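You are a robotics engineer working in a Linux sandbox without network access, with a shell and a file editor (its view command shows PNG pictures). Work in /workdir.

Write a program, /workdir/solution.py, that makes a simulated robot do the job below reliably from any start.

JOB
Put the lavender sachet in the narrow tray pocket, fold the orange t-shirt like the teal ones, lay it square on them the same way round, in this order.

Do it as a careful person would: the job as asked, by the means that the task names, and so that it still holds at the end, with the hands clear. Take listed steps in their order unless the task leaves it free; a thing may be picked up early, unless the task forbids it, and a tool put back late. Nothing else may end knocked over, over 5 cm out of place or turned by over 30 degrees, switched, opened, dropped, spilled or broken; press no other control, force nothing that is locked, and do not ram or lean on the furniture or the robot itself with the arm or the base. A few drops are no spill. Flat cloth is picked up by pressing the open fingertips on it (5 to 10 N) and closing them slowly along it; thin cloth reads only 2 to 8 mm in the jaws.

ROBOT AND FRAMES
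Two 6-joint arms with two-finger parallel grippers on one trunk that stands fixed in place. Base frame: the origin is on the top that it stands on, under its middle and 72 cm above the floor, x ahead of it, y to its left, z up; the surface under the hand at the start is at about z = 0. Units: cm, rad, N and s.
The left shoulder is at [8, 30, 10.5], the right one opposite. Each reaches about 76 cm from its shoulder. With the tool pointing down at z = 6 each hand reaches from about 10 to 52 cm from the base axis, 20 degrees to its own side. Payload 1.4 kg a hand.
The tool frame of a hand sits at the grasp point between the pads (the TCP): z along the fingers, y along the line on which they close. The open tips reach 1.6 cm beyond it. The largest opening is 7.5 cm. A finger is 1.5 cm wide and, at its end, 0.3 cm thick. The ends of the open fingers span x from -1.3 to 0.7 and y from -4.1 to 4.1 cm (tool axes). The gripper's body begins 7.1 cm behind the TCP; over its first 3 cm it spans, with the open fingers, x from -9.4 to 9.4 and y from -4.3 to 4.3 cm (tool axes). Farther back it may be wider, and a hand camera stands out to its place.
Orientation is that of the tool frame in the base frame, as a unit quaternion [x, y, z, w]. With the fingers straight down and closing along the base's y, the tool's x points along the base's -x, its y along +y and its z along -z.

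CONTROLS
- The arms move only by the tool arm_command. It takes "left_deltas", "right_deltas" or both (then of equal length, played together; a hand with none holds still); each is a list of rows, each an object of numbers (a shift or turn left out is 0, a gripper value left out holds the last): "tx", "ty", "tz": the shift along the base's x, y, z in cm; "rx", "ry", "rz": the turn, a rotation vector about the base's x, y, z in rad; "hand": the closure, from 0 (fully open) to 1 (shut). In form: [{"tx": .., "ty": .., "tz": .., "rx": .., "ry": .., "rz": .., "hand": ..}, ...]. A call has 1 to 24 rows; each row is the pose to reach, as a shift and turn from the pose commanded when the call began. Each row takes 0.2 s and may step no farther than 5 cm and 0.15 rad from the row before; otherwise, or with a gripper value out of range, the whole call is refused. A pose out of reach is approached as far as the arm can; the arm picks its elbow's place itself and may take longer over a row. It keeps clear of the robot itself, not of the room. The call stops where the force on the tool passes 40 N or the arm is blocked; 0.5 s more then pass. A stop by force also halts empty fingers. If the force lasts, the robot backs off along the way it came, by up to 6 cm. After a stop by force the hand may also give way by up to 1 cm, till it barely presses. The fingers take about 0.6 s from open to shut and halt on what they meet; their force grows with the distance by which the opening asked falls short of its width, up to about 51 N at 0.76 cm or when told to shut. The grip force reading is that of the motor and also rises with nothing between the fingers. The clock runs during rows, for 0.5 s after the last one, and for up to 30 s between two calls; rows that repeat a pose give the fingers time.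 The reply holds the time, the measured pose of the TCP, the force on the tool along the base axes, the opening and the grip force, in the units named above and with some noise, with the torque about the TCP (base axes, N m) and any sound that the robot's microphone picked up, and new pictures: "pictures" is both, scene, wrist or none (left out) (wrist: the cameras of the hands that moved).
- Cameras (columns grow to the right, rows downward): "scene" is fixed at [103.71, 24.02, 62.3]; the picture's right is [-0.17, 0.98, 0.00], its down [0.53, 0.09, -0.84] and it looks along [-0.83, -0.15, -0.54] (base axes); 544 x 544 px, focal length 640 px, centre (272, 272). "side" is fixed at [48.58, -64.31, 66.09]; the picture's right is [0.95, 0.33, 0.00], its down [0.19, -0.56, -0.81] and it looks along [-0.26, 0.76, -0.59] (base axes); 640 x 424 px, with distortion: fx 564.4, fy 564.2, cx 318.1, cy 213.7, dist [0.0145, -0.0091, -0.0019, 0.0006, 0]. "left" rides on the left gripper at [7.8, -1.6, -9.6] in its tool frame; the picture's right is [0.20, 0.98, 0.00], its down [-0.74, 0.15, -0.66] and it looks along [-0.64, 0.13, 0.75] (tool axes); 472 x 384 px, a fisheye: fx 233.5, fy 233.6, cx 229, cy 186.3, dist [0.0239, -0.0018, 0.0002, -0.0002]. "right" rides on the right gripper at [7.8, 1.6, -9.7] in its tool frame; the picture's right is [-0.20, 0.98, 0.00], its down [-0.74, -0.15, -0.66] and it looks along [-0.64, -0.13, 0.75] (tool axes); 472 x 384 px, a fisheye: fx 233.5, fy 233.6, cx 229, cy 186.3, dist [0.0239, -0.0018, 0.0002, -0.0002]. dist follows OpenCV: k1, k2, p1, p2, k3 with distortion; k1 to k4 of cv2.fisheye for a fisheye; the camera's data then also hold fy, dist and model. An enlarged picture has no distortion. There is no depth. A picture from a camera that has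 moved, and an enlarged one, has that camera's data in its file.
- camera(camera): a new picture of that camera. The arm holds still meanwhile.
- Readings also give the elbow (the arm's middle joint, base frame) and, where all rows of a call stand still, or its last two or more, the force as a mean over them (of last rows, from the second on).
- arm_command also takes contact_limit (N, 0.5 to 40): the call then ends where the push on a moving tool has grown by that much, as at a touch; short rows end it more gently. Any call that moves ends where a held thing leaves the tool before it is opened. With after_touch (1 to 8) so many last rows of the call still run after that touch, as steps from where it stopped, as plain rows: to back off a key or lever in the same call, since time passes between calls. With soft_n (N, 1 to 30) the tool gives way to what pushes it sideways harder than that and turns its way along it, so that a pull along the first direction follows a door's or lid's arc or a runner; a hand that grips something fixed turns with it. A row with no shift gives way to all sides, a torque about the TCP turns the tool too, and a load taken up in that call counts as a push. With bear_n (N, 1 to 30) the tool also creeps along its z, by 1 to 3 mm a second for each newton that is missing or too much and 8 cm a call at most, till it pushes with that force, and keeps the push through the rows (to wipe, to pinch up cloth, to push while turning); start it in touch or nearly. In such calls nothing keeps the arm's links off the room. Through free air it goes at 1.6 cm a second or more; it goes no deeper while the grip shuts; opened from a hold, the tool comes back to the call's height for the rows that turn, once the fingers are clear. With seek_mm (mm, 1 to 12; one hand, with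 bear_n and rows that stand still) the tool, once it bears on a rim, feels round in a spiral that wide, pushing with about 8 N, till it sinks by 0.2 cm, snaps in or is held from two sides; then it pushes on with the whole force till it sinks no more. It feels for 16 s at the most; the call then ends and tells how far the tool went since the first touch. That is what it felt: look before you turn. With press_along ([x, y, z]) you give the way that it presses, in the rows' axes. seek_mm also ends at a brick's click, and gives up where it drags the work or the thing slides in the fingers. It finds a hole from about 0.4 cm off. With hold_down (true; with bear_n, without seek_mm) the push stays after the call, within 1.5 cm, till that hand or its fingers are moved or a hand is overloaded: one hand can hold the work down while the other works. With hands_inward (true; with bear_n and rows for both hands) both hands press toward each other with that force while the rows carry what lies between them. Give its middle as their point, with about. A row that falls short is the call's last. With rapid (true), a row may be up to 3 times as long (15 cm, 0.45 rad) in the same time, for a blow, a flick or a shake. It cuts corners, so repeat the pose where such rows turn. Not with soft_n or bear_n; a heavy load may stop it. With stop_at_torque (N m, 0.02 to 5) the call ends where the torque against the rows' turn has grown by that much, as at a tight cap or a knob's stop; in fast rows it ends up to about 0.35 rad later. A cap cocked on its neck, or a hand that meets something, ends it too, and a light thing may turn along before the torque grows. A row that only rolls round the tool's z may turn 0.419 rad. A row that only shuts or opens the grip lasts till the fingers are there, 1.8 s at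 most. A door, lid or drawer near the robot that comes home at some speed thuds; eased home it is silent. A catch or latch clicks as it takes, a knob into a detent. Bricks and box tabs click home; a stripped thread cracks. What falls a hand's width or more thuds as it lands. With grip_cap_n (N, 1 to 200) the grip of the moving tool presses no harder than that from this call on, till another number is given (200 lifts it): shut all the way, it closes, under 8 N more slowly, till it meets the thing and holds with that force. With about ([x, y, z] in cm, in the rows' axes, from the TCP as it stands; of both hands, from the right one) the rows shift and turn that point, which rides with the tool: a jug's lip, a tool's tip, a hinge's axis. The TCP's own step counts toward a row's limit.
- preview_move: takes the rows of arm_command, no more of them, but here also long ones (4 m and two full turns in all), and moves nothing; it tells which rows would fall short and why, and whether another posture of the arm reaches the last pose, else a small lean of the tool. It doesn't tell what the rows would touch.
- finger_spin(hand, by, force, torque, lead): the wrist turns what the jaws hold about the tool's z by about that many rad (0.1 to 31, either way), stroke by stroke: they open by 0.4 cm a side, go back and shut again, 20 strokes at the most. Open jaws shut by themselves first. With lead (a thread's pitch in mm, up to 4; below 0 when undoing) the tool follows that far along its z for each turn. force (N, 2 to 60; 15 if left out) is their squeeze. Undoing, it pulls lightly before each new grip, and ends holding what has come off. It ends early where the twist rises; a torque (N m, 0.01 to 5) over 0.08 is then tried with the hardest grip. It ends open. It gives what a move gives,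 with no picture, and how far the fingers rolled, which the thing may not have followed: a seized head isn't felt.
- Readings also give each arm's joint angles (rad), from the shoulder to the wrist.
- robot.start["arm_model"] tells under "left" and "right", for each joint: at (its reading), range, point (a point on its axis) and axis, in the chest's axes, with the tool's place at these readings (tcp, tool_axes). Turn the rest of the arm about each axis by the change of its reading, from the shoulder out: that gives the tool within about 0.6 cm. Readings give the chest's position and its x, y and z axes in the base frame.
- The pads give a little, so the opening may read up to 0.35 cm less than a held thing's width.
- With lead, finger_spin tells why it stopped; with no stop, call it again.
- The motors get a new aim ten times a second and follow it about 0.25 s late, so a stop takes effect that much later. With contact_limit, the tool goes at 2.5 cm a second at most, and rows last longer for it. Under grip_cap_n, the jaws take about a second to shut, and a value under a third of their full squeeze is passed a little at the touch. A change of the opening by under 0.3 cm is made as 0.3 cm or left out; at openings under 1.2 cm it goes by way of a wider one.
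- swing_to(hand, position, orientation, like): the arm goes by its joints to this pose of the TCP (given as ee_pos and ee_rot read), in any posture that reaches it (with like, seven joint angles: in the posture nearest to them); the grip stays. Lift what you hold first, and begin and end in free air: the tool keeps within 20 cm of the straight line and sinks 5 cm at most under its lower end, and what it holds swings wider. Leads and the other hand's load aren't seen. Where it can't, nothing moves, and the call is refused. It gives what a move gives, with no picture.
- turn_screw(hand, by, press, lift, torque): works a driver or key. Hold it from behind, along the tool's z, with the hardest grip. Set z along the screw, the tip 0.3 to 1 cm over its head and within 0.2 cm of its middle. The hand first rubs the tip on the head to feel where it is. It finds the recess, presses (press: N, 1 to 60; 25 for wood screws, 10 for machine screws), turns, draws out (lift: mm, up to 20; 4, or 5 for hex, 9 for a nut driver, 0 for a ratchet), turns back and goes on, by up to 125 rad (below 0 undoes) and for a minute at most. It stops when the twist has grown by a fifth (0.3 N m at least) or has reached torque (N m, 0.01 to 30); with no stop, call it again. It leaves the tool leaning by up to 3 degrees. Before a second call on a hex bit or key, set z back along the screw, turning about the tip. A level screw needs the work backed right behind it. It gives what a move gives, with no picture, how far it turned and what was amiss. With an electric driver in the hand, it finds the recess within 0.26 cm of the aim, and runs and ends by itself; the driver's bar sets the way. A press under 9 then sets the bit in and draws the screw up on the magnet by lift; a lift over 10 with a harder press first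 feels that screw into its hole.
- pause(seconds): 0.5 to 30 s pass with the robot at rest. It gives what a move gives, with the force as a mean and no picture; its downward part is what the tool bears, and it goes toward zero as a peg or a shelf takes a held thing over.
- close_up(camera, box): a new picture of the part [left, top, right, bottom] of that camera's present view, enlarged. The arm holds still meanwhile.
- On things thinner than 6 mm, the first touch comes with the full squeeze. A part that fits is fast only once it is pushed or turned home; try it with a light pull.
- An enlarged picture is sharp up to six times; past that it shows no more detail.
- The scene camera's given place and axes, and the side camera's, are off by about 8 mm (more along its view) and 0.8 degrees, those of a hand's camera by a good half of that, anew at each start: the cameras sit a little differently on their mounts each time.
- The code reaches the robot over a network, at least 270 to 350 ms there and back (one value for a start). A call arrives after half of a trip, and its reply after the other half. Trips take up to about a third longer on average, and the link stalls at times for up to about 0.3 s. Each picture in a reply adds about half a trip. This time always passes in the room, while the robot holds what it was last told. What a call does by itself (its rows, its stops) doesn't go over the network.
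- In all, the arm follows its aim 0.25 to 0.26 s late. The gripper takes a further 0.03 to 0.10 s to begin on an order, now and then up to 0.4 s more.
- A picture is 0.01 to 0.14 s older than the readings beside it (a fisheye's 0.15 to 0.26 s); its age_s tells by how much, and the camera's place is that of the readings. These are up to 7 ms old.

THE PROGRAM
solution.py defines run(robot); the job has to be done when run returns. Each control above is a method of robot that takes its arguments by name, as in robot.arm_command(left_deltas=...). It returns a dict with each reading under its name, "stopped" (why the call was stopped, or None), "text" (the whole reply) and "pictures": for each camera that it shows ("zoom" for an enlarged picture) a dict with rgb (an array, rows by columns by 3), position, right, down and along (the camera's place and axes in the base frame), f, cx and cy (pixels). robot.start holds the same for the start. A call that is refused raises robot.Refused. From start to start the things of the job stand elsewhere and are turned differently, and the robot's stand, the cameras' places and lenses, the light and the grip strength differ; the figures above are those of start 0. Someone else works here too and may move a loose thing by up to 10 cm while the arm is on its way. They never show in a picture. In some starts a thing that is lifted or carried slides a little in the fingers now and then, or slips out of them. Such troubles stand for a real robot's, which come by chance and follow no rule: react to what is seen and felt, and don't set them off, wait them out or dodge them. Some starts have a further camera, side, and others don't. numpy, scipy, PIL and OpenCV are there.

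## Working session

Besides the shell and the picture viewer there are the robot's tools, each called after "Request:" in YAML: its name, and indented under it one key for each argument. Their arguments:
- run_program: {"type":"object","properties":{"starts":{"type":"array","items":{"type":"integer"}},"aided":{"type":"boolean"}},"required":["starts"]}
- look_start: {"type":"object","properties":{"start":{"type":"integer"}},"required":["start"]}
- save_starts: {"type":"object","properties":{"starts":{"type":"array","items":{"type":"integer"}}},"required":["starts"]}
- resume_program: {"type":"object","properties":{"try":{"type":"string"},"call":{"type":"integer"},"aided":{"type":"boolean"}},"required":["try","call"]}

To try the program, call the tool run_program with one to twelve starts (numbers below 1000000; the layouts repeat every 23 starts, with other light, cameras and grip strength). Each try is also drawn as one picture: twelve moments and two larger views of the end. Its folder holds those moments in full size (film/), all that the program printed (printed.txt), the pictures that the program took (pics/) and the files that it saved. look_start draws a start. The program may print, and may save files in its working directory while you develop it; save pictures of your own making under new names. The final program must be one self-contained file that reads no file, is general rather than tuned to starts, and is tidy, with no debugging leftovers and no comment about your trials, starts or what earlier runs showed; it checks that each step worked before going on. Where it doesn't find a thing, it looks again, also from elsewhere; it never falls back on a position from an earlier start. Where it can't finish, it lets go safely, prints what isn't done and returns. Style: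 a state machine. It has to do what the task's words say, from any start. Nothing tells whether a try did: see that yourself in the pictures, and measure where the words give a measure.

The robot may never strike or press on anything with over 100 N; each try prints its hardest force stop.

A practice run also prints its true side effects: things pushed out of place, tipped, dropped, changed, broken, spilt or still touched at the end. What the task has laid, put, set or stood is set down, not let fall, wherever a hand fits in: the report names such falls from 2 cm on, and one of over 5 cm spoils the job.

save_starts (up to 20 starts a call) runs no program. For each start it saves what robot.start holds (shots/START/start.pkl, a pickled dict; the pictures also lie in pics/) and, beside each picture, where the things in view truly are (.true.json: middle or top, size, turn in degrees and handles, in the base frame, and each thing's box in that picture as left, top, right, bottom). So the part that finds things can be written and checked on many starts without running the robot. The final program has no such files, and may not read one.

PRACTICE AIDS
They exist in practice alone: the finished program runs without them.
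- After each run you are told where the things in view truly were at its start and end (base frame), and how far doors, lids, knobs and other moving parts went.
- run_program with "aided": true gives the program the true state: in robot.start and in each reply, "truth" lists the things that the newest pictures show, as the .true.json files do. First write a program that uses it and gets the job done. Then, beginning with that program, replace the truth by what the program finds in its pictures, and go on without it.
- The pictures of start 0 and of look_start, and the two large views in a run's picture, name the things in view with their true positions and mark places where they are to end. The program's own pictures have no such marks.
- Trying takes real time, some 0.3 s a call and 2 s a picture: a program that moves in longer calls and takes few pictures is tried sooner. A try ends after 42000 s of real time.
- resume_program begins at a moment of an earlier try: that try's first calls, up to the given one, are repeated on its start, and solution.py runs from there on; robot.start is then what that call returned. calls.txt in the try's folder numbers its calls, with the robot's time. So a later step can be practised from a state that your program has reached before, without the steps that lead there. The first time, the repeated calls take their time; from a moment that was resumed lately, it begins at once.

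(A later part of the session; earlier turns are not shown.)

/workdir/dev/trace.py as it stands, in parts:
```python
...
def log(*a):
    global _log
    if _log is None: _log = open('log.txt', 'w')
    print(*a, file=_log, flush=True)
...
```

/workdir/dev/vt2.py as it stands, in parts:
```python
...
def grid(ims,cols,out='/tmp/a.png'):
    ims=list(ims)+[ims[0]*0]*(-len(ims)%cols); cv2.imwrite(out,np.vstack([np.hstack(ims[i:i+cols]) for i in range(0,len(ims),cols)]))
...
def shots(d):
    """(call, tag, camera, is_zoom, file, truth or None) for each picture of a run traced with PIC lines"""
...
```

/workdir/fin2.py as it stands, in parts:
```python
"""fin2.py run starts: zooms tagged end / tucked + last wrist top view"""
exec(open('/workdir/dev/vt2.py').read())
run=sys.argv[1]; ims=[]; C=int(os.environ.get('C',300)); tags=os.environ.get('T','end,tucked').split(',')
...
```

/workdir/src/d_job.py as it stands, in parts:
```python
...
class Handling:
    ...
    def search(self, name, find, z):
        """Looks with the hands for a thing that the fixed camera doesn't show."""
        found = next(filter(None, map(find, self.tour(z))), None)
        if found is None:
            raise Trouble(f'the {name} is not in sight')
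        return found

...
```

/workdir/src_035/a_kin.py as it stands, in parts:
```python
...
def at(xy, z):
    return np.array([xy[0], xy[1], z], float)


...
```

View /tmp/a.png

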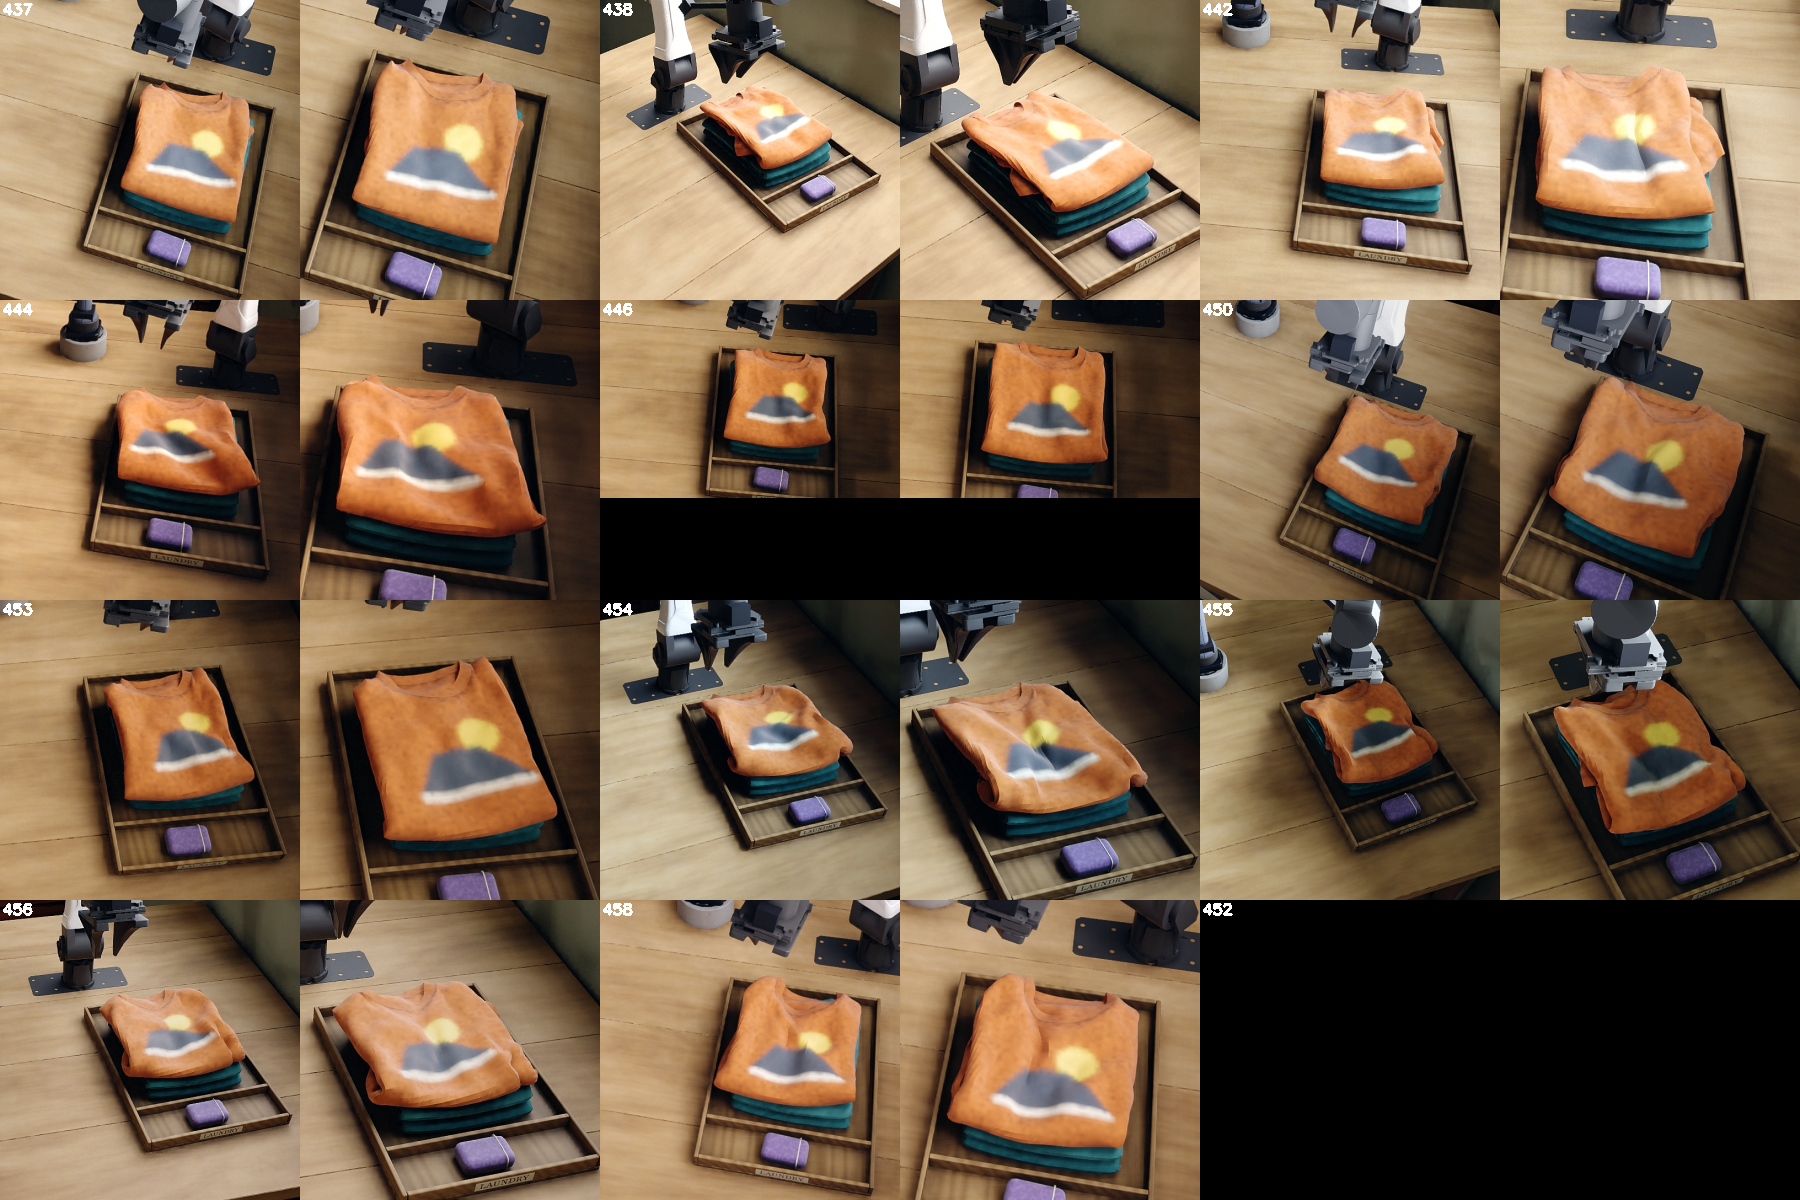

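```bash
cd /workdir && sed -n '/STATE fold_in_half/,$p' runs/037_start452/log.txt | grep -v "^END\|PIC" | cut -c1-250 | head -120
```

```text
STATE fold_in_half frame [12.2, 2.3, 0.5]
  HEM [-0.1, -1.4]
  collar [[43.3, 5.4], [42.8, -5.2]]
  SHOULDERS [[42.2, 6.7], [40.5, -8.3]]
[222.3 real 11] n11 gap6.2 l cmd[52.8, 8.8, 4.8] at[53.1, 9.1, 5.6] Fz2.2 w5.19 r cmd[51.7, -5.0, 4.8] at[51.9, -5.4, 5.6] Fz3.0 w5.22 right/left
  GRIP left [53.8, 9.5] moved [-0.2, -0.0]  yaw -56 z [0.25, -0.51, -0.82]
  GRIP right [52.1, -5.6] moved [-0.8, -0.0]  yaw 61 z [0.21, 0.53, -0.82]
[226.3 real 60] n13 gap6.3 l cmd[52.6, 8.8, -0.9] at[53.2, 7.9, 1.3] Fz3.8 w0.41 r cmd[50.9, -5.0, -0.9] at[51.1, -4.3, 0.7] Fz2.3 w0.35 
  BLIND l st[42.0, 6.7] off0.0 rock0.24 yaw-47 z[0.08, -0.61, -0.79] y[0.82, 0.5, -0.3] r st[39.7, -8.3] off0.0 rock0.24 yaw52 z[0.03, 0.61, -0.79] y[-0.86, 0.42, 0.3]
[228.3 real 48] n5 gap9.2 l cmd[62.6, 9.2, 2.6] at[62.2, 8.9, 3.0] Fz2.8 w0.38 r cmd[60.9, -4.6, 2.6] at[60.4, -4.6, 2.8] Fz-2.0 w0.35 
  DRAW by 10.0 hem [22.0, 1.4] l [62.6, 9.2, 2.6] yaw-54 z[0.28, -0.68, -0.68] y[0.87, 0.48, -0.12] r [60.9, -4.6, 2.6] yaw59 z[0.22, 0.7, -0.68] y[-0.91, 0.4, 0.12]
TRUTH drawn 228.3 88 {"name": "orange t-shirt", "centre": [44.3, 2.6, 0.9], "corners": [[22.2, 10.8, 0.6], [22.5, -5.4, 0.4], [64.1, -1.3, 3.8], [64.7, 8.2, 2.6]], "top_z": 4.2, "own_corners": [[22.1, 0.8, 1.5], [23.7, 2.4, 1.4], [51.2, 5.8, 2.4], [5
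[234.0 real 118] n19 gap4.7 l cmd[20.7, 7.7, 3.0] at[21.0, 7.1, 3.6] Fz3.2 w0.38 r cmd[23.0, -6.4, 3.0] at[23.2, -6.1, 3.3] Fz2.3 w0.32 
  LAND l [20.7, 7.7, 3.0] yaw-102 z[0.12, -0.5, -0.86] y[0.97, -0.1, 0.2] r [23.0, -6.4, 3.0] yaw106 z[0.11, 0.42, -0.9] y[-0.96, -0.19, -0.2]
TRUTH landed 234.0 90 {"name": "orange t-shirt", "centre": [31.0, 2.1, 1.6], "corners": [[22.2, 10.8, 0.6], [23.6, -6.9, 2.9], [40.4, -7.0, 2.8], [40.0, 10.8, 2.1]], "top_z": 5.2, "own_corners": [[22.2, 0.8, 1.7], [23.7, 2.3, 1.4], [29.2, 5.5, 1.2], 
[237.1 real 74] n9 gap4.7 l cmd[17.7, 8.0, 10.5] at[17.8, 8.1, 10.0] Fz-3.4 w3.36 r cmd[20.1, -7.0, 10.5] at[20.1, -7.1, 9.9] Fz-3.0 w3.45 
STATE check_fold frame [22.0, 1.4, 2.4]
[240.6 real 14] n13 gap7.1 l cmd[26.0, 29.0, 19.0] at[25.9, 28.7, 18.9] Fz-5.2 w3.36 r cmd[26.0, -23.0, 19.0] at[25.8, -23.0, 18.8] Fz-4.7 w3.45 
TRUTH check_fold 240.6 94 {"name": "orange t-shirt", "centre": [31.0, 2.0, 1.5], "corners": [[18.9, 9.0, 1.9], [20.7, -6.4, 2.0], [40.6, -7.1, 2.4], [40.1, 10.7, 2.0]], "top_z": 3.8, "own_corners": [[22.3, 0.8, 1.3], [23.9, 2.1, 1.5], [29.3, 5.3, 1.3
  extents [-2.6, 19.7, -12.1, 8.5]
  extents [-2.6, 19.7, -12.0, 8.6]
STATE stack frame [22.0, 1.2, 1.9]
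  PILE err s 0.9 t 0.1 yaw -0.1 pocket 0.9
[244.0 real 8] n7 gap44.8 l cmd[32.9, 45.0, 9.0] at[32.9, 44.6, 9.1] Fz-2.4 w7.45 left
  PILE err s 0.2 t -0.2 yaw -0.1 pocket 0.2
  CAL [37.9, 45.0] moved [-0.7, -0.3] w 1.0 
  extents [-2.6, 19.7, -11.8, 8.8]
  extents [3.9, 6.9, -10.4, 8.8]
[247.6 real 16] n11 gap5.6 l cmd[27.2, 8.3, 5.4] at[27.5, 8.5, 5.9] Fz2.3 w6.44 r cmd[27.6, -6.1, 5.5] at[27.8, -6.4, 6.2] Fz2.3 w7.48 right/left
  GRIP left [27.1, 9.7] moved [0.0, -0.5]  yaw 2 z [0.01, -0.2, -0.98]
  GRIP right [27.7, -9.0] moved [0.0, 0.0]  yaw 2 z [-0.01, 0.2, -0.98]
[252.1 real 293] n16 gap3.8 l cmd[27.2, 5.5, -0.2] at[27.5, 4.9, 1.4] Fz8.0 w0.9 r cmd[27.5, -3.2, -0.2] at[27.7, -2.8, 0.9] Fz4.7 w0.46 
[253.2 real 67] n1 gap3.8 l cmd[27.2, 5.5, 1.0] at[27.4, 5.0, 1.6] Fz1.4 w0.9 r cmd[27.5, -3.2, 1.0] at[27.6, -3.0, 1.1] Fz-1.1 w0.46 
[256.0 real 118] n10 gap4.6 l cmd[27.0, 11.8, 9.0] at[26.9, 11.9, 8.4] Fz-4.0 w3.02 r cmd[27.8, -11.4, 9.0] at[27.4, -11.5, 8.4] Fz-3.6 w2.96 
TROUBLE stack the fingers missed some layers of the folded shirt
[257.9 real 7] n5 gap23.7 l cmd[26.0, 29.0, 19.0] at[25.9, 29.0, 18.6] Fz-4.6 w3.02 r cmd[26.0, -23.0, 19.0] at[25.8, -22.8, 18.5] Fz-3.5 w2.96 
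STATE check_fold frame [22.0, 1.2, 1.9]
TRUTH check_fold 257.9 102 {"name": "orange t-shirt", "centre": [30.9, 2.1, 1.5], "corners": [[18.7, 9.6, 0.6], [20.5, -5.8, 0.8], [39.9, -7.0, 2.7], [39.7, 10.7, 2.9]], "top_z": 3.9, "own_corners": [[22.1, 1.2, 2.3], [24.0, 2.1, 2.3], [29.5, 5.0, 1.
  extents [-2.8, 19.7, -11.4, 8.8]
  extents [-3.0, 19.8, -10.8, 9.1]
STATE stack frame [22.0, 1.2, -0.4]
  PILE err s 0.9 t 0.1 yaw -0.0 pocket 0.9
[261.4 real 9] n7 gap44.9 l cmd[32.9, 45.0, 9.0] at[32.7, 44.6, 9.0] Fz-2.0 w7.48 left
  PILE err s 0.2 t -0.3 yaw -0.0 pocket 0.2
  CAL [37.9, 45.0] moved [-0.6, -0.4] w 1.0 
  extents [-3.0, 19.8, -10.8, 9.1]
  extents [4.7, 7.6, -9.2, 8.9]
[265.1 real 14] n11 gap5.0 l cmd[28.2, 7.9, 5.5] at[28.4, 8.1, 5.9] Fz2.6 w6.9 r cmd[28.1, -5.8, 5.5] at[28.5, -6.0, 6.1] Fz2.1 w7.28 right/left
  GRIP left [28.2, 9.6] moved [-0.0, -0.4]  yaw 0 z [-0.0, -0.2, -0.98]
  GRIP right [28.1, -8.1] moved [0.0, 0.0]  yaw 0 z [0.0, 0.2, -0.98]
[269.7 real 217] n16 gap3.1 l cmd[28.2, 4.9, -0.2] at[28.4, 4.3, 1.4] Fz8.7 w0.87 r cmd[28.1, -3.1, -0.2] at[28.4, -2.7, 0.9] Fz5.4 w0.49 
[270.8 real 85] n1 gap3.1 l cmd[28.2, 4.9, 1.0] at[28.3, 4.4, 1.6] Fz1.7 w0.87 r cmd[28.1, -3.1, 1.0] at[28.3, -2.8, 1.0] Fz-2.0 w0.49 
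[273.6 real 194] n10 gap3.9 l cmd[28.2, 11.8, 9.0] at[28.2, 11.8, 8.4] Fz-1.5 w2.99 r cmd[28.1, -10.4, 9.0] at[28.0, -10.5, 8.5] Fz-3.4 w3.04 
TROUBLE stack the fingers missed some layers of the folded shirt
[275.7 real 12] n5 gap22.9 l cmd[26.0, 29.0, 19.0] at[26.1, 28.8, 18.4] Fz-3.2 w2.99 r cmd[26.0, -23.0, 19.0] at[26.1, -22.7, 18.7] Fz0.1 w3.04 
STATE check_fold frame [22.0, 1.2, -0.4]
TRUTH check_fold 275.7 110 {"name": "orange t-shirt", "centre": [30.7, 3.0, 1.5], "corners": [[19.0, 11.4, 0.5], [20.3, -4.9, 1.1], [39.7, -6.0, 2.5], [39.5, 11.4, 2.7]], "top_z": 4.1, "own_corners": [[22.1, 2.1, 1.7], [23.7, 3.1, 1.7], [29.5, 5.9, 1
  extents [-2.8, 19.9, -9.9, 10.1]
  extents [-3.2, 20.0, -9.0, 10.6]
STATE stack frame [22.0, 1.2, -3.3]
  PILE err s 0.7 t 0.1 yaw 0.1 pocket 0.7
[279.2 real 10] n7 gap44.8 l cmd[32.7, 45.0, 9.0] at[32.5, 44.4, 9.0] Fz-1.7 w7.45 left
  PILE err s 0.1 t -0.2 yaw 0.1 pocket 0.1
  CAL [37.7, 45.0] moved [-0.5, -0.3] w 1.0 
  extents [-3.2, 20.0, -9.0, 10.6]
  extents [5.8, 8.7, -8.1, 10.3]
[283.2 real 16] n12 gap4.3 l cmd[29.6, 7.4, 5.5] at[29.8, 7.5, 5.8] Fz2.7 w7.45 r cmd[28.9, -5.4, 5.4] at[29.1, -5.6, 5.9] Fz1.9 w6.53 right/left
  GRIP left [29.8, 10.4] moved [-0.0, -0.6]  yaw -3 z [-0.01, -0.2, -0.98]
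  GRIP right [28.8, -7.4] moved [0.0, 0.0]  yaw -3 z [0.01, 0.2, -0.98]
[287.8 real 303] n16 gap2.1 l cmd[29.4, 3.9, -0.2] at[29.8, 3.6, 1.4] Fz6.4 w1.01 r cmd[29.0, -3.0, -0.2] at[29.4, -2.5, 0.9] Fz6.0 w0.38 
[288.9 real 103] n1 gap2.1 l cmd[29.4, 3.9, 1.0] at[29.8, 3.6, 1.6] Fz0.8 w1.01 r cmd[29.0, -3.0, 1.0] at[29.3, -2.6, 1.1] Fz-1.6 w0.38 
[291.7 real 175] n10 gap2.9 l cmd[29.9, 12.1, 9.0] at[29.7, 12.1, 8.3] Fz-3.6 w2.96 r cmd[28.6, -9.5, 9.0] at[28.5, -9.5, 8.3] Fz-3.9 w3.02 
TROUBLE stack the fingers missed some layers of the folded shirt
[293.6 real 23] n5 gap22.4 l cmd[26.0, 29.0, 19.0] at[26.0, 28.6, 18.7] Fz-4.2 w2.96 r cmd[26.0, -23.0, 19.0] at[26.0, -22.7, 18.6] Fz-1.2 w3.02 
STATE check_fold frame [22.0, 1.2, -3.3]
TRUTH check_fold 293.6 118 {"name": "orange t-shirt", "centre": [30.6, 5.5, 1.6], "corners": [[20.4, -2.1, 1.3], [39.3, -3.2, 3.2], [38.5, 13.8, 1.4], [19.5, 14.9, 0.2]], "top_z": 4.7, "own_corners": [[22.0, 4.6, 1.5], [23.4, 5.8, 1.5], [29.2, 8.6, 1
  extents [-3.1, 19.4, -6.1, 12.7]
  extents [-2.5, 19.4, -7.3, 11.6]
STATE stack frame [22.0, 1.8, 0.7]
  PILE err s 0.7 t 0.1 yaw -0.1 pocket 0.7
[297.0 real 9] n7 gap44.8 l cmd[32.7, 45.0, 9.0] at[32.6, 44.6, 9.2] Fz-2.8 w7.51 left
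  PILE err s 0.2 t -0.3 yaw -0.1 pocket 0.2
  CAL [37.7, 45.0] moved [-0.5, -0.4] w 1.0 
  extents [-2.5, 19.4, -8.0, 11.0]
  extents [7.6, 10.6, -6.2, 10.5]
[300.7 real 13] n11 gap2.6 l cmd[31.0, 8.2, 5.5] at[31.4, 8.4, 6.2] Fz2.0 w7.51 r cmd[31.2, -2.9, 5.3] at[31.5, -3.0, 6.1] Fz1.9 w5.42 right/left
  GRIP left [31.0, 12.6] moved [-0.0, 0.2]  yaw 1 z [0.0, -0.2, -0.98]
  GRIP right [31.2, -4.2] moved [0.0, 0.0]  yaw 1 z [-0.0, 0.2, -0.98]
[305.8 real 290] n16 gap1.7 l cmd[31.1, 5.5, -0.2] at[31.3, 5.4, 1.1] Fz7.8 w1.22 r cmd[31.2, -1.0, -0.2] at[31.3, -0.4, 1.0] Fz5.2 w0.49 
[306.8 real 165] n1 gap1.7 l cmd[31.1, 5.5, 1.0] at[31.3, 5.4, 1.3] Fz1.5 w1.19 r cmd[31.2, -1.0, 1.0] at[31.2, -0.5, 1.2] Fz-0.7 w0.49 
[309.7 real 275] n10 gap2.4 l cmd[31.0, 13.7, 9.0] at[30.6, 13.8, 8.3] Fz-3.9 w2.96 r cmd[31.2, -6.2, 9.0] at[31.0, -6.2, 8.2] Fz-4.1 w2.96 
TROUBLE stack the fingers missed some layers of the folded shirt
[311.6 real 44] n5 gap21.1 l cmd[26.0, 29.0, 19.0] at[26.0, 28.7, 18.8] Fz-1.2 w2.96 r cmd[26.0, -23.0, 19.0] at[25.9, -22.6, 18.5] Fz-3.8 w2.96 
STATE check_fold frame [22.0, 1.8, 0.7]
TRUTH check_fold 311.6 126 {"name": "orange t-shirt", "centre": [30.6, 9.2, 1.6], "corners": [[18.5, 17.4, 0.2], [22.1, -0.3, 1.1], [40.0, 1.9, 3.6], [37.2, 18.2, 1.5]], "top_z": 4.8, "own_corners": [[22.2, 6.8, 1.5], [23.3, 8.5, 1.5], [28.5, 11.7, 2
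  extents [-3.0, 20.3, -3.7, 14.8]
  extents [-1.8, 20.4, -5.1, 13.0]
TEAL moved [0.0, 0.0, 0.0] 0.0
VERDICT s [-7.1, -3.5, 14.4, 11.6] t [-27.5, -45.2, -43.0, -26.7] top 4.8 neck [-6.4, -35.9, 0.2] own [[-3.4, -38.1, 1.5], [-2.3, -36.4, 1.5], [2.9, -33.2, 2.1], [8.0, -41.1, 1.1]]
```

View /workdir/runs/037_start452/film.png

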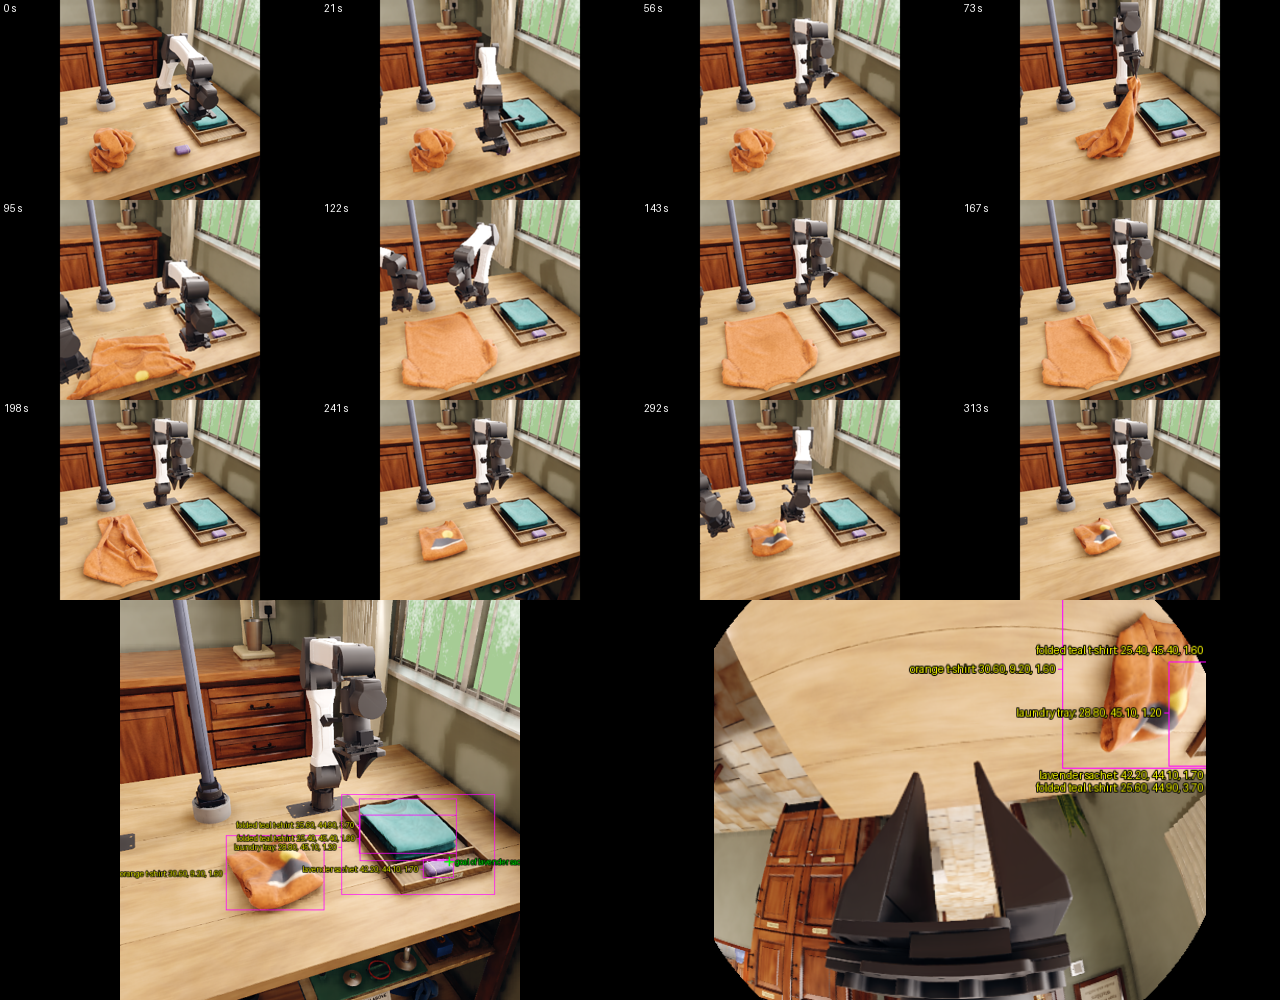

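```bash
cd /workdir && cat > gw.py <<'E'
import glob,re,json,sys
for d in sorted(glob.glob('runs/0[23]*_start*')):
    if int(d[5:8])<int(sys.argv[1]): continue
    try: L=open(d+'/log.txt').read().splitlines()
    except: continue
    out=[]; st=None; T=None
    for i,l in enumerate(L):
        if l.startswith('STATE'): st=l.split()[1]
        if l.startswith('TRUTH landed'): T=json.loads(l[l.index('{'):])
        if st=='stack' and re.match(r'\[.*\] n16 ',l) and 'l cmd' in l and 'r cmd' in l:
            w=[float(x) for x in re.findall(r' w([\d.]+)',l)]
            if max(w)<2:
                a=[json.loads(x) for x in re.findall(r'at(\[[^\]]*\])',l)]; F=re.findall(r'Fz(-?[\d.]+)',l)
                out.append(f"w{w} z{[p[2] for p in a]} span{a[0][1]-a[1][1]:.1f}")
        if l.startswith('TROUBLE stack'): out.append('X')
    R=[l for l in L if l.startswith('VERDICT')]
    own=re.search(r'own (\[\[.*?\], \[.*?\])',R[0])[1] if R else ''
    if out: print(d[5:],*out[:4],own)
E
python gw.py 28
```

```text
028_start0 w[0.6, 0.9] z[0.1, 0.7] span8.6 [[-8.0, -3.5, 6.4], [-5.8, 1.5, 6.4]
028_start1 w[0.78, 0.37] z[0.5, 0.8] span9.9 X w[0.81, 0.19] z[0.6, 0.6] span9.9 X [[-10.7, -39.0, 2.1], [-11.0, -35.7, 1.9]
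028_start114 w[1.05, 0.66] z[1.3, 0.6] span6.9 [[-6.6, -2.3, 5.6], [-7.1, 3.0, 6.0]
028_start15 w[1.27, 0.92] z[1.8, 0.9] span7.0 [[-6.9, -2.5, 4.9], [-4.6, 7.9, 5.2]
028_start16 w[0.77, 0.88] z[2.0, 0.6] span8.8 [[-5.1, -7.7, 4.9], [0.7, -1.5, 4.9]
028_start18 w[0.63, 0.86] z[0.5, 0.8] span7.9 [[-8.5, -5.1, 5.7], [-7.1, 1.2, 5.7]
028_start19 w[0.67, 0.71] z[0.8, 1.4] span6.2 [[-6.8, -3.8, 5.1], [-6.2, 3.0, 5.3]
028_start2 w[0.7, 0.78] z[1.2, 0.7] span8.4 [[-9.8, -5.1, 5.5], [-6.3, 4.9, 6.8]
028_start21 w[0.85, 0.89] z[1.3, 0.5] span7.0 [[-7.6, -5.1, 5.5], [-6.2, 2.4, 5.8]
028_start5 w[0.67, 0.77] z[0.7, 0.9] span7.6 [[-7.6, -6.1, 4.9], [-4.7, 3.9, 5.3]
028_start7 w[0.88, 0.86] z[0.4, 1.2] span7.0 [[-8.9, -5.2, 5.6], [-8.7, 3.5, 5.7]
028_start9 w[0.77, 0.67] z[1.1, 0.5] span7.1 [[-4.5, -2.3, 5.6], [-4.1, 3.4, 6.0]
029_start0 w[0.48, 0.85] z[0.2, 0.9] span8.7 [[-7.2, -4.0, 6.1], [3.7, -6.1, 4.9]
029_start1 w[0.71, 0.74] z[0.6, 1.1] span8.0 [[-8.1, -2.8, 5.8], [-6.5, 0.9, 5.8]
029_start11 w[0.7, 0.88] z[0.7, 0.9] span7.3 [[-7.3, -2.3, 5.0], [-6.0, 2.2, 5.2]
029_start12 w[0.83, 0.68] z[0.7, 1.0] span6.8 [[-6.5, -3.4, 5.1], [-5.4, 3.9, 5.3]
029_start13 w[0.87, 0.87] z[0.6, 1.3] span7.3 [[-7.3, -3.9, 6.1], [-6.3, 2.2, 6.2]
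029_start18 w[0.63, 0.74] z[0.6, 0.9] span7.7 [[-8.6, -3.5, 5.3], [-5.4, 2.5, 5.5]
029_start19 w[0.74, 0.9] z[0.8, 1.5] span5.0 w[0.69, 0.85] z[7.3, 8.8] span7.1 [[-6.8, -4.3, 6.0], [-6.1, 0.2, 6.1]
029_start2 w[0.73, 0.81] z[1.2, 0.6] span6.8 [[-6.6, -4.1, 5.4], [-5.6, 0.5, 6.1]
029_start21 w[0.89, 0.76] z[1.7, 0.6] span7.1 X [[0.4, -29.9, 0.5], [2.5, -21.7, 1.0]
029_start5 w[0.93, 0.83] z[0.9, 1.1] span7.4 [[-8.0, -3.8, 5.6], [-7.5, 2.7, 6.2]
029_start7 w[0.97, 0.73] z[0.6, 1.0] span6.1 X [[-4.6, -27.0, 0.6], [0.0, -14.2, 1.0]
030_start300 w[0.67, 0.76] z[0.8, 1.0] span7.0 w[0.64, 0.74] z[7.3, 7.9] span8.2 [[-8.6, -3.7, 4.9], [-5.9, 1.3, 5.4]
030_start301 w[0.89, 0.87] z[1.1, 0.7] span9.0 [[-6.4, -7.3, 4.9], [-7.6, 3.1, 6.2]
030_start306 w[0.79, 0.82] z[0.6, 1.1] span9.1 [[-5.9, -4.5, 6.2], [-4.5, 4.7, 6.5]
030_start308 w[0.94, 0.85] z[1.1, 0.5] span7.6 [[-6.6, -2.2, 6.1], [-3.0, 5.7, 6.7]
030_start312 w[1.0, 0.76] z[0.6, 1.1] span6.4 w[1.0, 0.72] z[7.3, 8.1] span7.5 [[-9.1, -3.9, 5.2], [-7.1, 1.8, 6.5]
030_start314 w[0.9, 0.79] z[1.4, 1.0] span7.8 [[-5.6, -4.5, 4.9], [-5.5, 2.3, 6.0]
030_start315 w[0.81, 0.74] z[1.3, 0.5] span8.1 [[-7.1, -3.2, 5.8], [-6.8, 2.8, 5.7]
030_start317 w[0.79, 0.86] z[0.8, 0.9] span8.4 [[-7.3, -3.6, 5.7], [-7.2, 2.8, 6.1]
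030_start318 w[0.92, 0.62] z[0.9, 1.3] span7.5 w[0.88, 0.59] z[20.5, 21.2] span9.2 [[-8.1, -1.5, 5.6], [-7.3, 3.5, 5.6]
030_start320 w[0.99, 0.88] z[1.5, 0.7] span8.8 [[-6.9, -5.7, 5.3], [-5.4, 2.9, 7.1]
030_start321 w[0.97, 0.67] z[1.4, 0.6] span7.7 [[-7.1, -0.9, 5.7], [-6.2, 4.6, 6.1]
031_start322 w[0.65, 0.72] z[0.3, 0.8] span7.5 w[0.62, 0.7] z[7.4, 7.6] span8.5 [[-8.3, -1.9, 5.8], [-4.9, 0.9, 5.6]
031_start325 X X X X [[-1.4, -37.3, 0.9], [-16.6, -35.4, 2.2]
031_start326 w[0.85, 0.75] z[0.4, 0.8] span8.1 [[-6.2, -0.9, 6.3], [-5.6, 1.8, 6.0]
031_start327 w[0.9, 0.81] z[1.0, 0.9] span7.4 w[0.88, 0.78] z[19.7, 21.1] span8.9 w[0.88, 0.77] z[7.4, 8.3] span8.4 [[-6.7, -1.2, 5.6], [-5.1, 3.5, 5.3]
031_start328 w[0.68, 0.75] z[0.6, 1.1] span8.2 w[0.65, 0.71] z[7.4, 7.9] span9.2 [[-7.6, -2.1, 6.0], [-6.3, 2.6, 5.5]
031_start330 w[0.92, 0.85] z[1.0, 0.9] span7.9 w[0.88, 0.82] z[19.7, 21.2] span10.0 w[0.88, 0.82] z[7.2, 7.7] span9.6 [[-7.7, -4.5, 5.5], [-7.5, 4.8, 5.9]
031_start332 w[0.88, 0.85] z[1.1, 1.3] span6.3 [[-6.8, -2.3, 5.8], [-7.9, -0.2, 6.1]
031_start333 w[0.84, 0.73] z[0.7, 0.9] span8.5 w[0.8, 0.7] z[7.3, 7.9] span10.0 [[-7.1, -3.2, 5.6], [-5.0, 3.7, 5.3]
031_start334 w[0.8, 0.75] z[0.4, 1.0] span7.5 w[0.78, 0.71] z[19.6, 20.9] span9.1 [[-6.4, -2.8, 4.9], [-5.5, 2.6, 5.2]
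031_start336 w[0.99, 0.79] z[1.1, 0.7] span8.4 w[0.97, 0.75] z[7.2, 7.9] span10.0 [[-7.3, -2.6, 5.1], [-7.0, 2.7, 5.7]
031_start339 w[0.81, 0.73] z[0.3, 1.0] span8.8 w[0.75, 0.7] z[20.0, 21.5] span9.7 w[0.75, 0.7] z[7.6, 8.2] span9.5 [[-8.5, -4.2, 5.5], [-7.4, 1.6, 6.3]
031_start342 w[0.65, 0.47] z[0.7, 0.6] span8.8 X w[0.76, 0.65] z[0.7, 0.7] span7.5 w[0.76, 0.65] z[19.9, 20.4] span9.4 [[-7.1, -1.0, 4.9], [-5.6, 3.2, 6.0]
032_start345 w[0.87, 0.87] z[0.5, 0.7] span7.0 w[0.84, 0.84] z[7.5, 7.3] span7.5 [[4.1, -1.2, 4.9], [-0.7, 5.8, 6.6]
032_start346 w[0.8, 0.8] z[0.6, 1.1] span7.2 w[0.77, 0.74] z[7.5, 8.0] span8.2 [[-4.1, 1.2, 5.6], [-4.0, 2.7, 6.0]
032_start347 w[0.87, 0.87] z[1.3, 0.8] span8.4 [[-5.7, -4.2, 5.5], [-2.8, 0.7, 6.3]
032_start352 w[0.86, 0.86] z[0.8, 1.3] span7.8 [[-3.2, -3.0, 5.7], [-3.7, 1.1, 5.8]
032_start354 w[0.7, 0.75] z[0.8, 0.5] span8.9 [[-4.0, -3.2, 5.6], [-2.5, 3.8, 6.1]
032_start358 w[0.83, 0.86] z[0.6, 1.1] span8.6 w[0.8, 0.8] z[7.4, 7.7] span10.0 [[1.9, -0.3, 4.9], [-2.7, 3.5, 5.9]
032_start360 w[0.89, 0.81] z[1.2, 1.0] span7.1 w[0.81, 0.78] z[7.3, 9.0] span9.4 [[-5.1, -4.5, 5.6], [-3.9, 2.3, 5.7]
032_start361 w[0.81, 0.81] z[1.3, 0.6] span7.9 [[-5.2, -3.4, 6.1], [-4.3, 0.3, 5.5]
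032_start364 w[0.78, 0.78] z[0.7, 1.3] span8.2 w[0.78, 0.7] z[19.7, 21.4] span9.6 [[-4.8, -0.9, 5.8], [-4.3, 6.0, 5.4]
032_start366 w[1.0, 0.85] z[1.2, 0.6] span9.1 [[1.8, -4.7, 5.4], [-2.0, 8.9, 5.0]
033_start368 w[0.84, 0.95] z[0.6, 0.8] span8.0 w[0.84, 0.91] z[7.8, 7.9] span7.9 [[-4.8, -1.8, 5.6], [-3.2, 6.9, 5.8]
033_start371 w[0.89, 0.65] z[0.9, 1.0] span8.0 w[0.86, 0.46] z[7.2, 7.6] span9.7 [[5.9, -8.0, 4.9], [-6.0, 3.0, 4.9]
033_start372 w[0.85, 0.82] z[0.8, 1.0] span8.4 w[0.85, 0.79] z[7.4, 7.7] span9.3 [[-4.7, -4.8, 6.2], [-4.1, 3.6, 5.5]
033_start373 w[0.64, 0.67] z[0.8, 1.0] span8.7 w[0.63, 0.62] z[21.8, 22.7] span10.6 w[0.63, 0.62] z[7.5, 8.0] span9.8 [[-5.7, -2.6, 5.6], [-6.2, 2.7, 5.7]
033_start374 w[0.86, 0.73] z[1.0, 1.0] span8.1 w[0.86, 0.69] z[21.8, 23.3] span9.6 w[0.86, 0.69] z[7.3, 7.8] span9.4 [[-5.6, -4.4, 5.6], [-4.9, 3.3, 6.0]
033_start376 w[0.47, 0.84] z[0.8, 1.1] span7.7 X w[0.71, 0.9] z[0.8, 1.0] span7.0 w[0.68, 0.87] z[7.4, 8.1] span8.5 [[-4.9, -5.0, 6.2], [-4.1, 6.7, 4.9]
033_start379 w[0.73, 0.8] z[0.8, 0.9] span8.4 w[0.73, 0.77] z[7.2, 7.9] span9.7 [[-6.6, -5.0, 5.6], [-4.8, 1.6, 5.7]
033_start380 w[0.84, 0.67] z[0.4, 0.9] span8.4 w[0.82, 0.63] z[21.1, 22.3] span10.2 w[0.82, 0.61] z[7.5, 8.0] span9.8 [[-6.0, -3.4, 5.7], [-2.6, 4.7, 5.6]
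033_start382 w[0.74, 0.8] z[0.9, 1.0] span7.8 w[0.46, 0.7] z[7.1, 7.8] span9.5 [[-6.0, -3.9, 6.1], [-5.5, 1.4, 5.6]
033_start385 w[1.01, 0.78] z[0.7, 1.1] span8.5 w[0.97, 0.74] z[7.5, 7.9] span9.8 [[-6.7, -3.4, 5.6], [-6.4, 7.4, 5.8]
033_start388 w[0.92, 0.79] z[0.9, 0.8] span9.0 w[0.89, 0.76] z[20.8, 21.9] span11.0 w[0.89, 0.76] z[7.2, 7.6] span10.8 [[-7.5, -3.5, 5.3], [-3.8, 4.4, 5.6]
036_start416 w[0.81, 0.87] z[1.1, 0.8] span7.8 w[0.81, 0.84] z[6.9, 7.3] span9.6 [[-7.8, -4.0, 6.5], [-3.8, -1.3, 6.2]
036_start436 w[0.93, 0.75] z[1.4, 0.7] span6.8 [[-6.4, -2.9, 5.6], [-5.6, -1.7, 6.2]
037_start437 w[0.7, 0.9] z[0.4, 0.7] span8.4 w[0.67, 0.84] z[7.4, 7.4] span9.1 [[-7.3, -3.0, 5.8], [-5.7, 1.2, 6.1]
037_start438 w[0.88, 0.71] z[0.8, 1.1] span7.2 w[0.87, 0.68] z[7.4, 8.0] span7.9 [[-6.7, -0.5, 5.5], [-5.4, 2.4, 5.8]
037_start442 w[0.78, 0.74] z[0.9, 0.7] span8.4 w[0.78, 0.74] z[7.4, 7.5] span9.5 [[-6.3, -4.1, 5.6], [-5.5, 4.9, 6.1]
037_start444 w[0.9, 0.87] z[0.4, 1.0] span7.7 w[0.87, 0.84] z[7.2, 7.5] span8.6 [[-6.4, -2.2, 6.0], [-4.4, 0.8, 5.3]
037_start446 w[0.84, 0.76] z[1.1, 0.6] span9.1 [[-7.7, -3.9, 5.6], [-4.9, 1.8, 5.6]
037_start450 w[0.74, 0.92] z[0.5, 1.3] span8.7 w[0.72, 0.85] z[19.4, 20.6] span10.3 w[0.72, 0.82] z[7.3, 8.5] span9.9 [[-7.3, -4.8, 5.6], [-6.2, 0.8, 6.3]
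037_start452 w[0.9, 0.46] z[1.4, 0.9] span7.7 X w[0.87, 0.49] z[1.4, 0.9] span7.0 X [[-3.4, -38.1, 1.5], [-2.3, -36.4, 1.5]
037_start453 w[0.82, 0.72] z[1.2, 0.5] span6.7 [[-5.9, -2.7, 5.7], [-5.0, 0.9, 5.9]
037_start454 w[0.75, 0.82] z[0.5, 0.9] span8.1 w[0.73, 0.8] z[7.4, 7.8] span8.7 [[-6.2, -1.2, 5.6], [-5.5, 4.5, 5.8]
037_start455 w[0.84, 0.77] z[0.7, 0.9] span7.9 [[-5.6, -2.0, 5.9], [-4.8, 0.7, 6.0]
037_start456 w[0.84, 0.84] z[0.7, 1.6] span7.0 w[0.8, 0.8] z[19.9, 20.4] span8.5 [[-7.1, -2.4, 5.8], [-5.7, 7.0, 5.8]
037_start458 w[0.9, 0.7] z[1.2, 0.6] span8.0 [[-7.6, -4.2, 5.6], [-6.4, 1.3, 5.5]
```

```bash
cd /workdir && cat > /tmp/p.py <<'E'
exec(open('/workdir/dev/vt2.py').read())
d='runs/037_start452'; S=shots(d); ims=[]
for call,tag,cam,z,f,t in S:
    if call>=80 and call<=110: print(call,tag,cam,z,f)
sel=[x for x in S if x[3] and x[1] in('fold_in_half','drawn','landed','check_fold')][:6]+[x for x in S if x[1]=='stack' and x[2]=='right'][:3]
for call,tag,cam,z,f,t in sel:
    im=cv2.imread(f); s=520/max(im.shape[:2]); im=cv2.resize(im,None,fx=s,fy=s); c=np.zeros((440,520,3),np.uint8); c[:min(440,im.shape[0]),:im.shape[1]]=im[:440]; cv2.putText(c,f'{call} {tag}',(2,14),0,.5,(255,255,255),2); ims.append(c)
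grid(ims,3)
E
python /tmp/p.py
```

```text
83 fold_sides scene False runs/037_start452/pics/106_scene.png
84 fold_sides scene True runs/037_start452/pics/107_zoom.png
85 fold_in_half right False runs/037_start452/pics/108_right.png
85 fold_in_half left False runs/037_start452/pics/108_left.png
88 drawn scene True runs/037_start452/pics/111_zoom.png
90 landed scene True runs/037_start452/pics/114_zoom.png
93 check_fold scene False runs/037_start452/pics/117_scene.png
94 check_fold scene True runs/037_start452/pics/118_zoom.png
95 stack left False runs/037_start452/pics/119_left.png
96 stack right False runs/037_start452/pics/120_right.png
96 stack left False runs/037_start452/pics/120_left.png
101 check_fold scene False runs/037_start452/pics/126_scene.png
102 check_fold scene True runs/037_start452/pics/127_zoom.png
103 stack left False runs/037_start452/pics/128_left.png
104 stack right False runs/037_start452/pics/129_right.png
104 stack left False runs/037_start452/pics/129_left.png
109 check_fold scene False runs/037_start452/pics/135_scene.png
110 check_fold scene True runs/037_start452/pics/136_zoom.png
```

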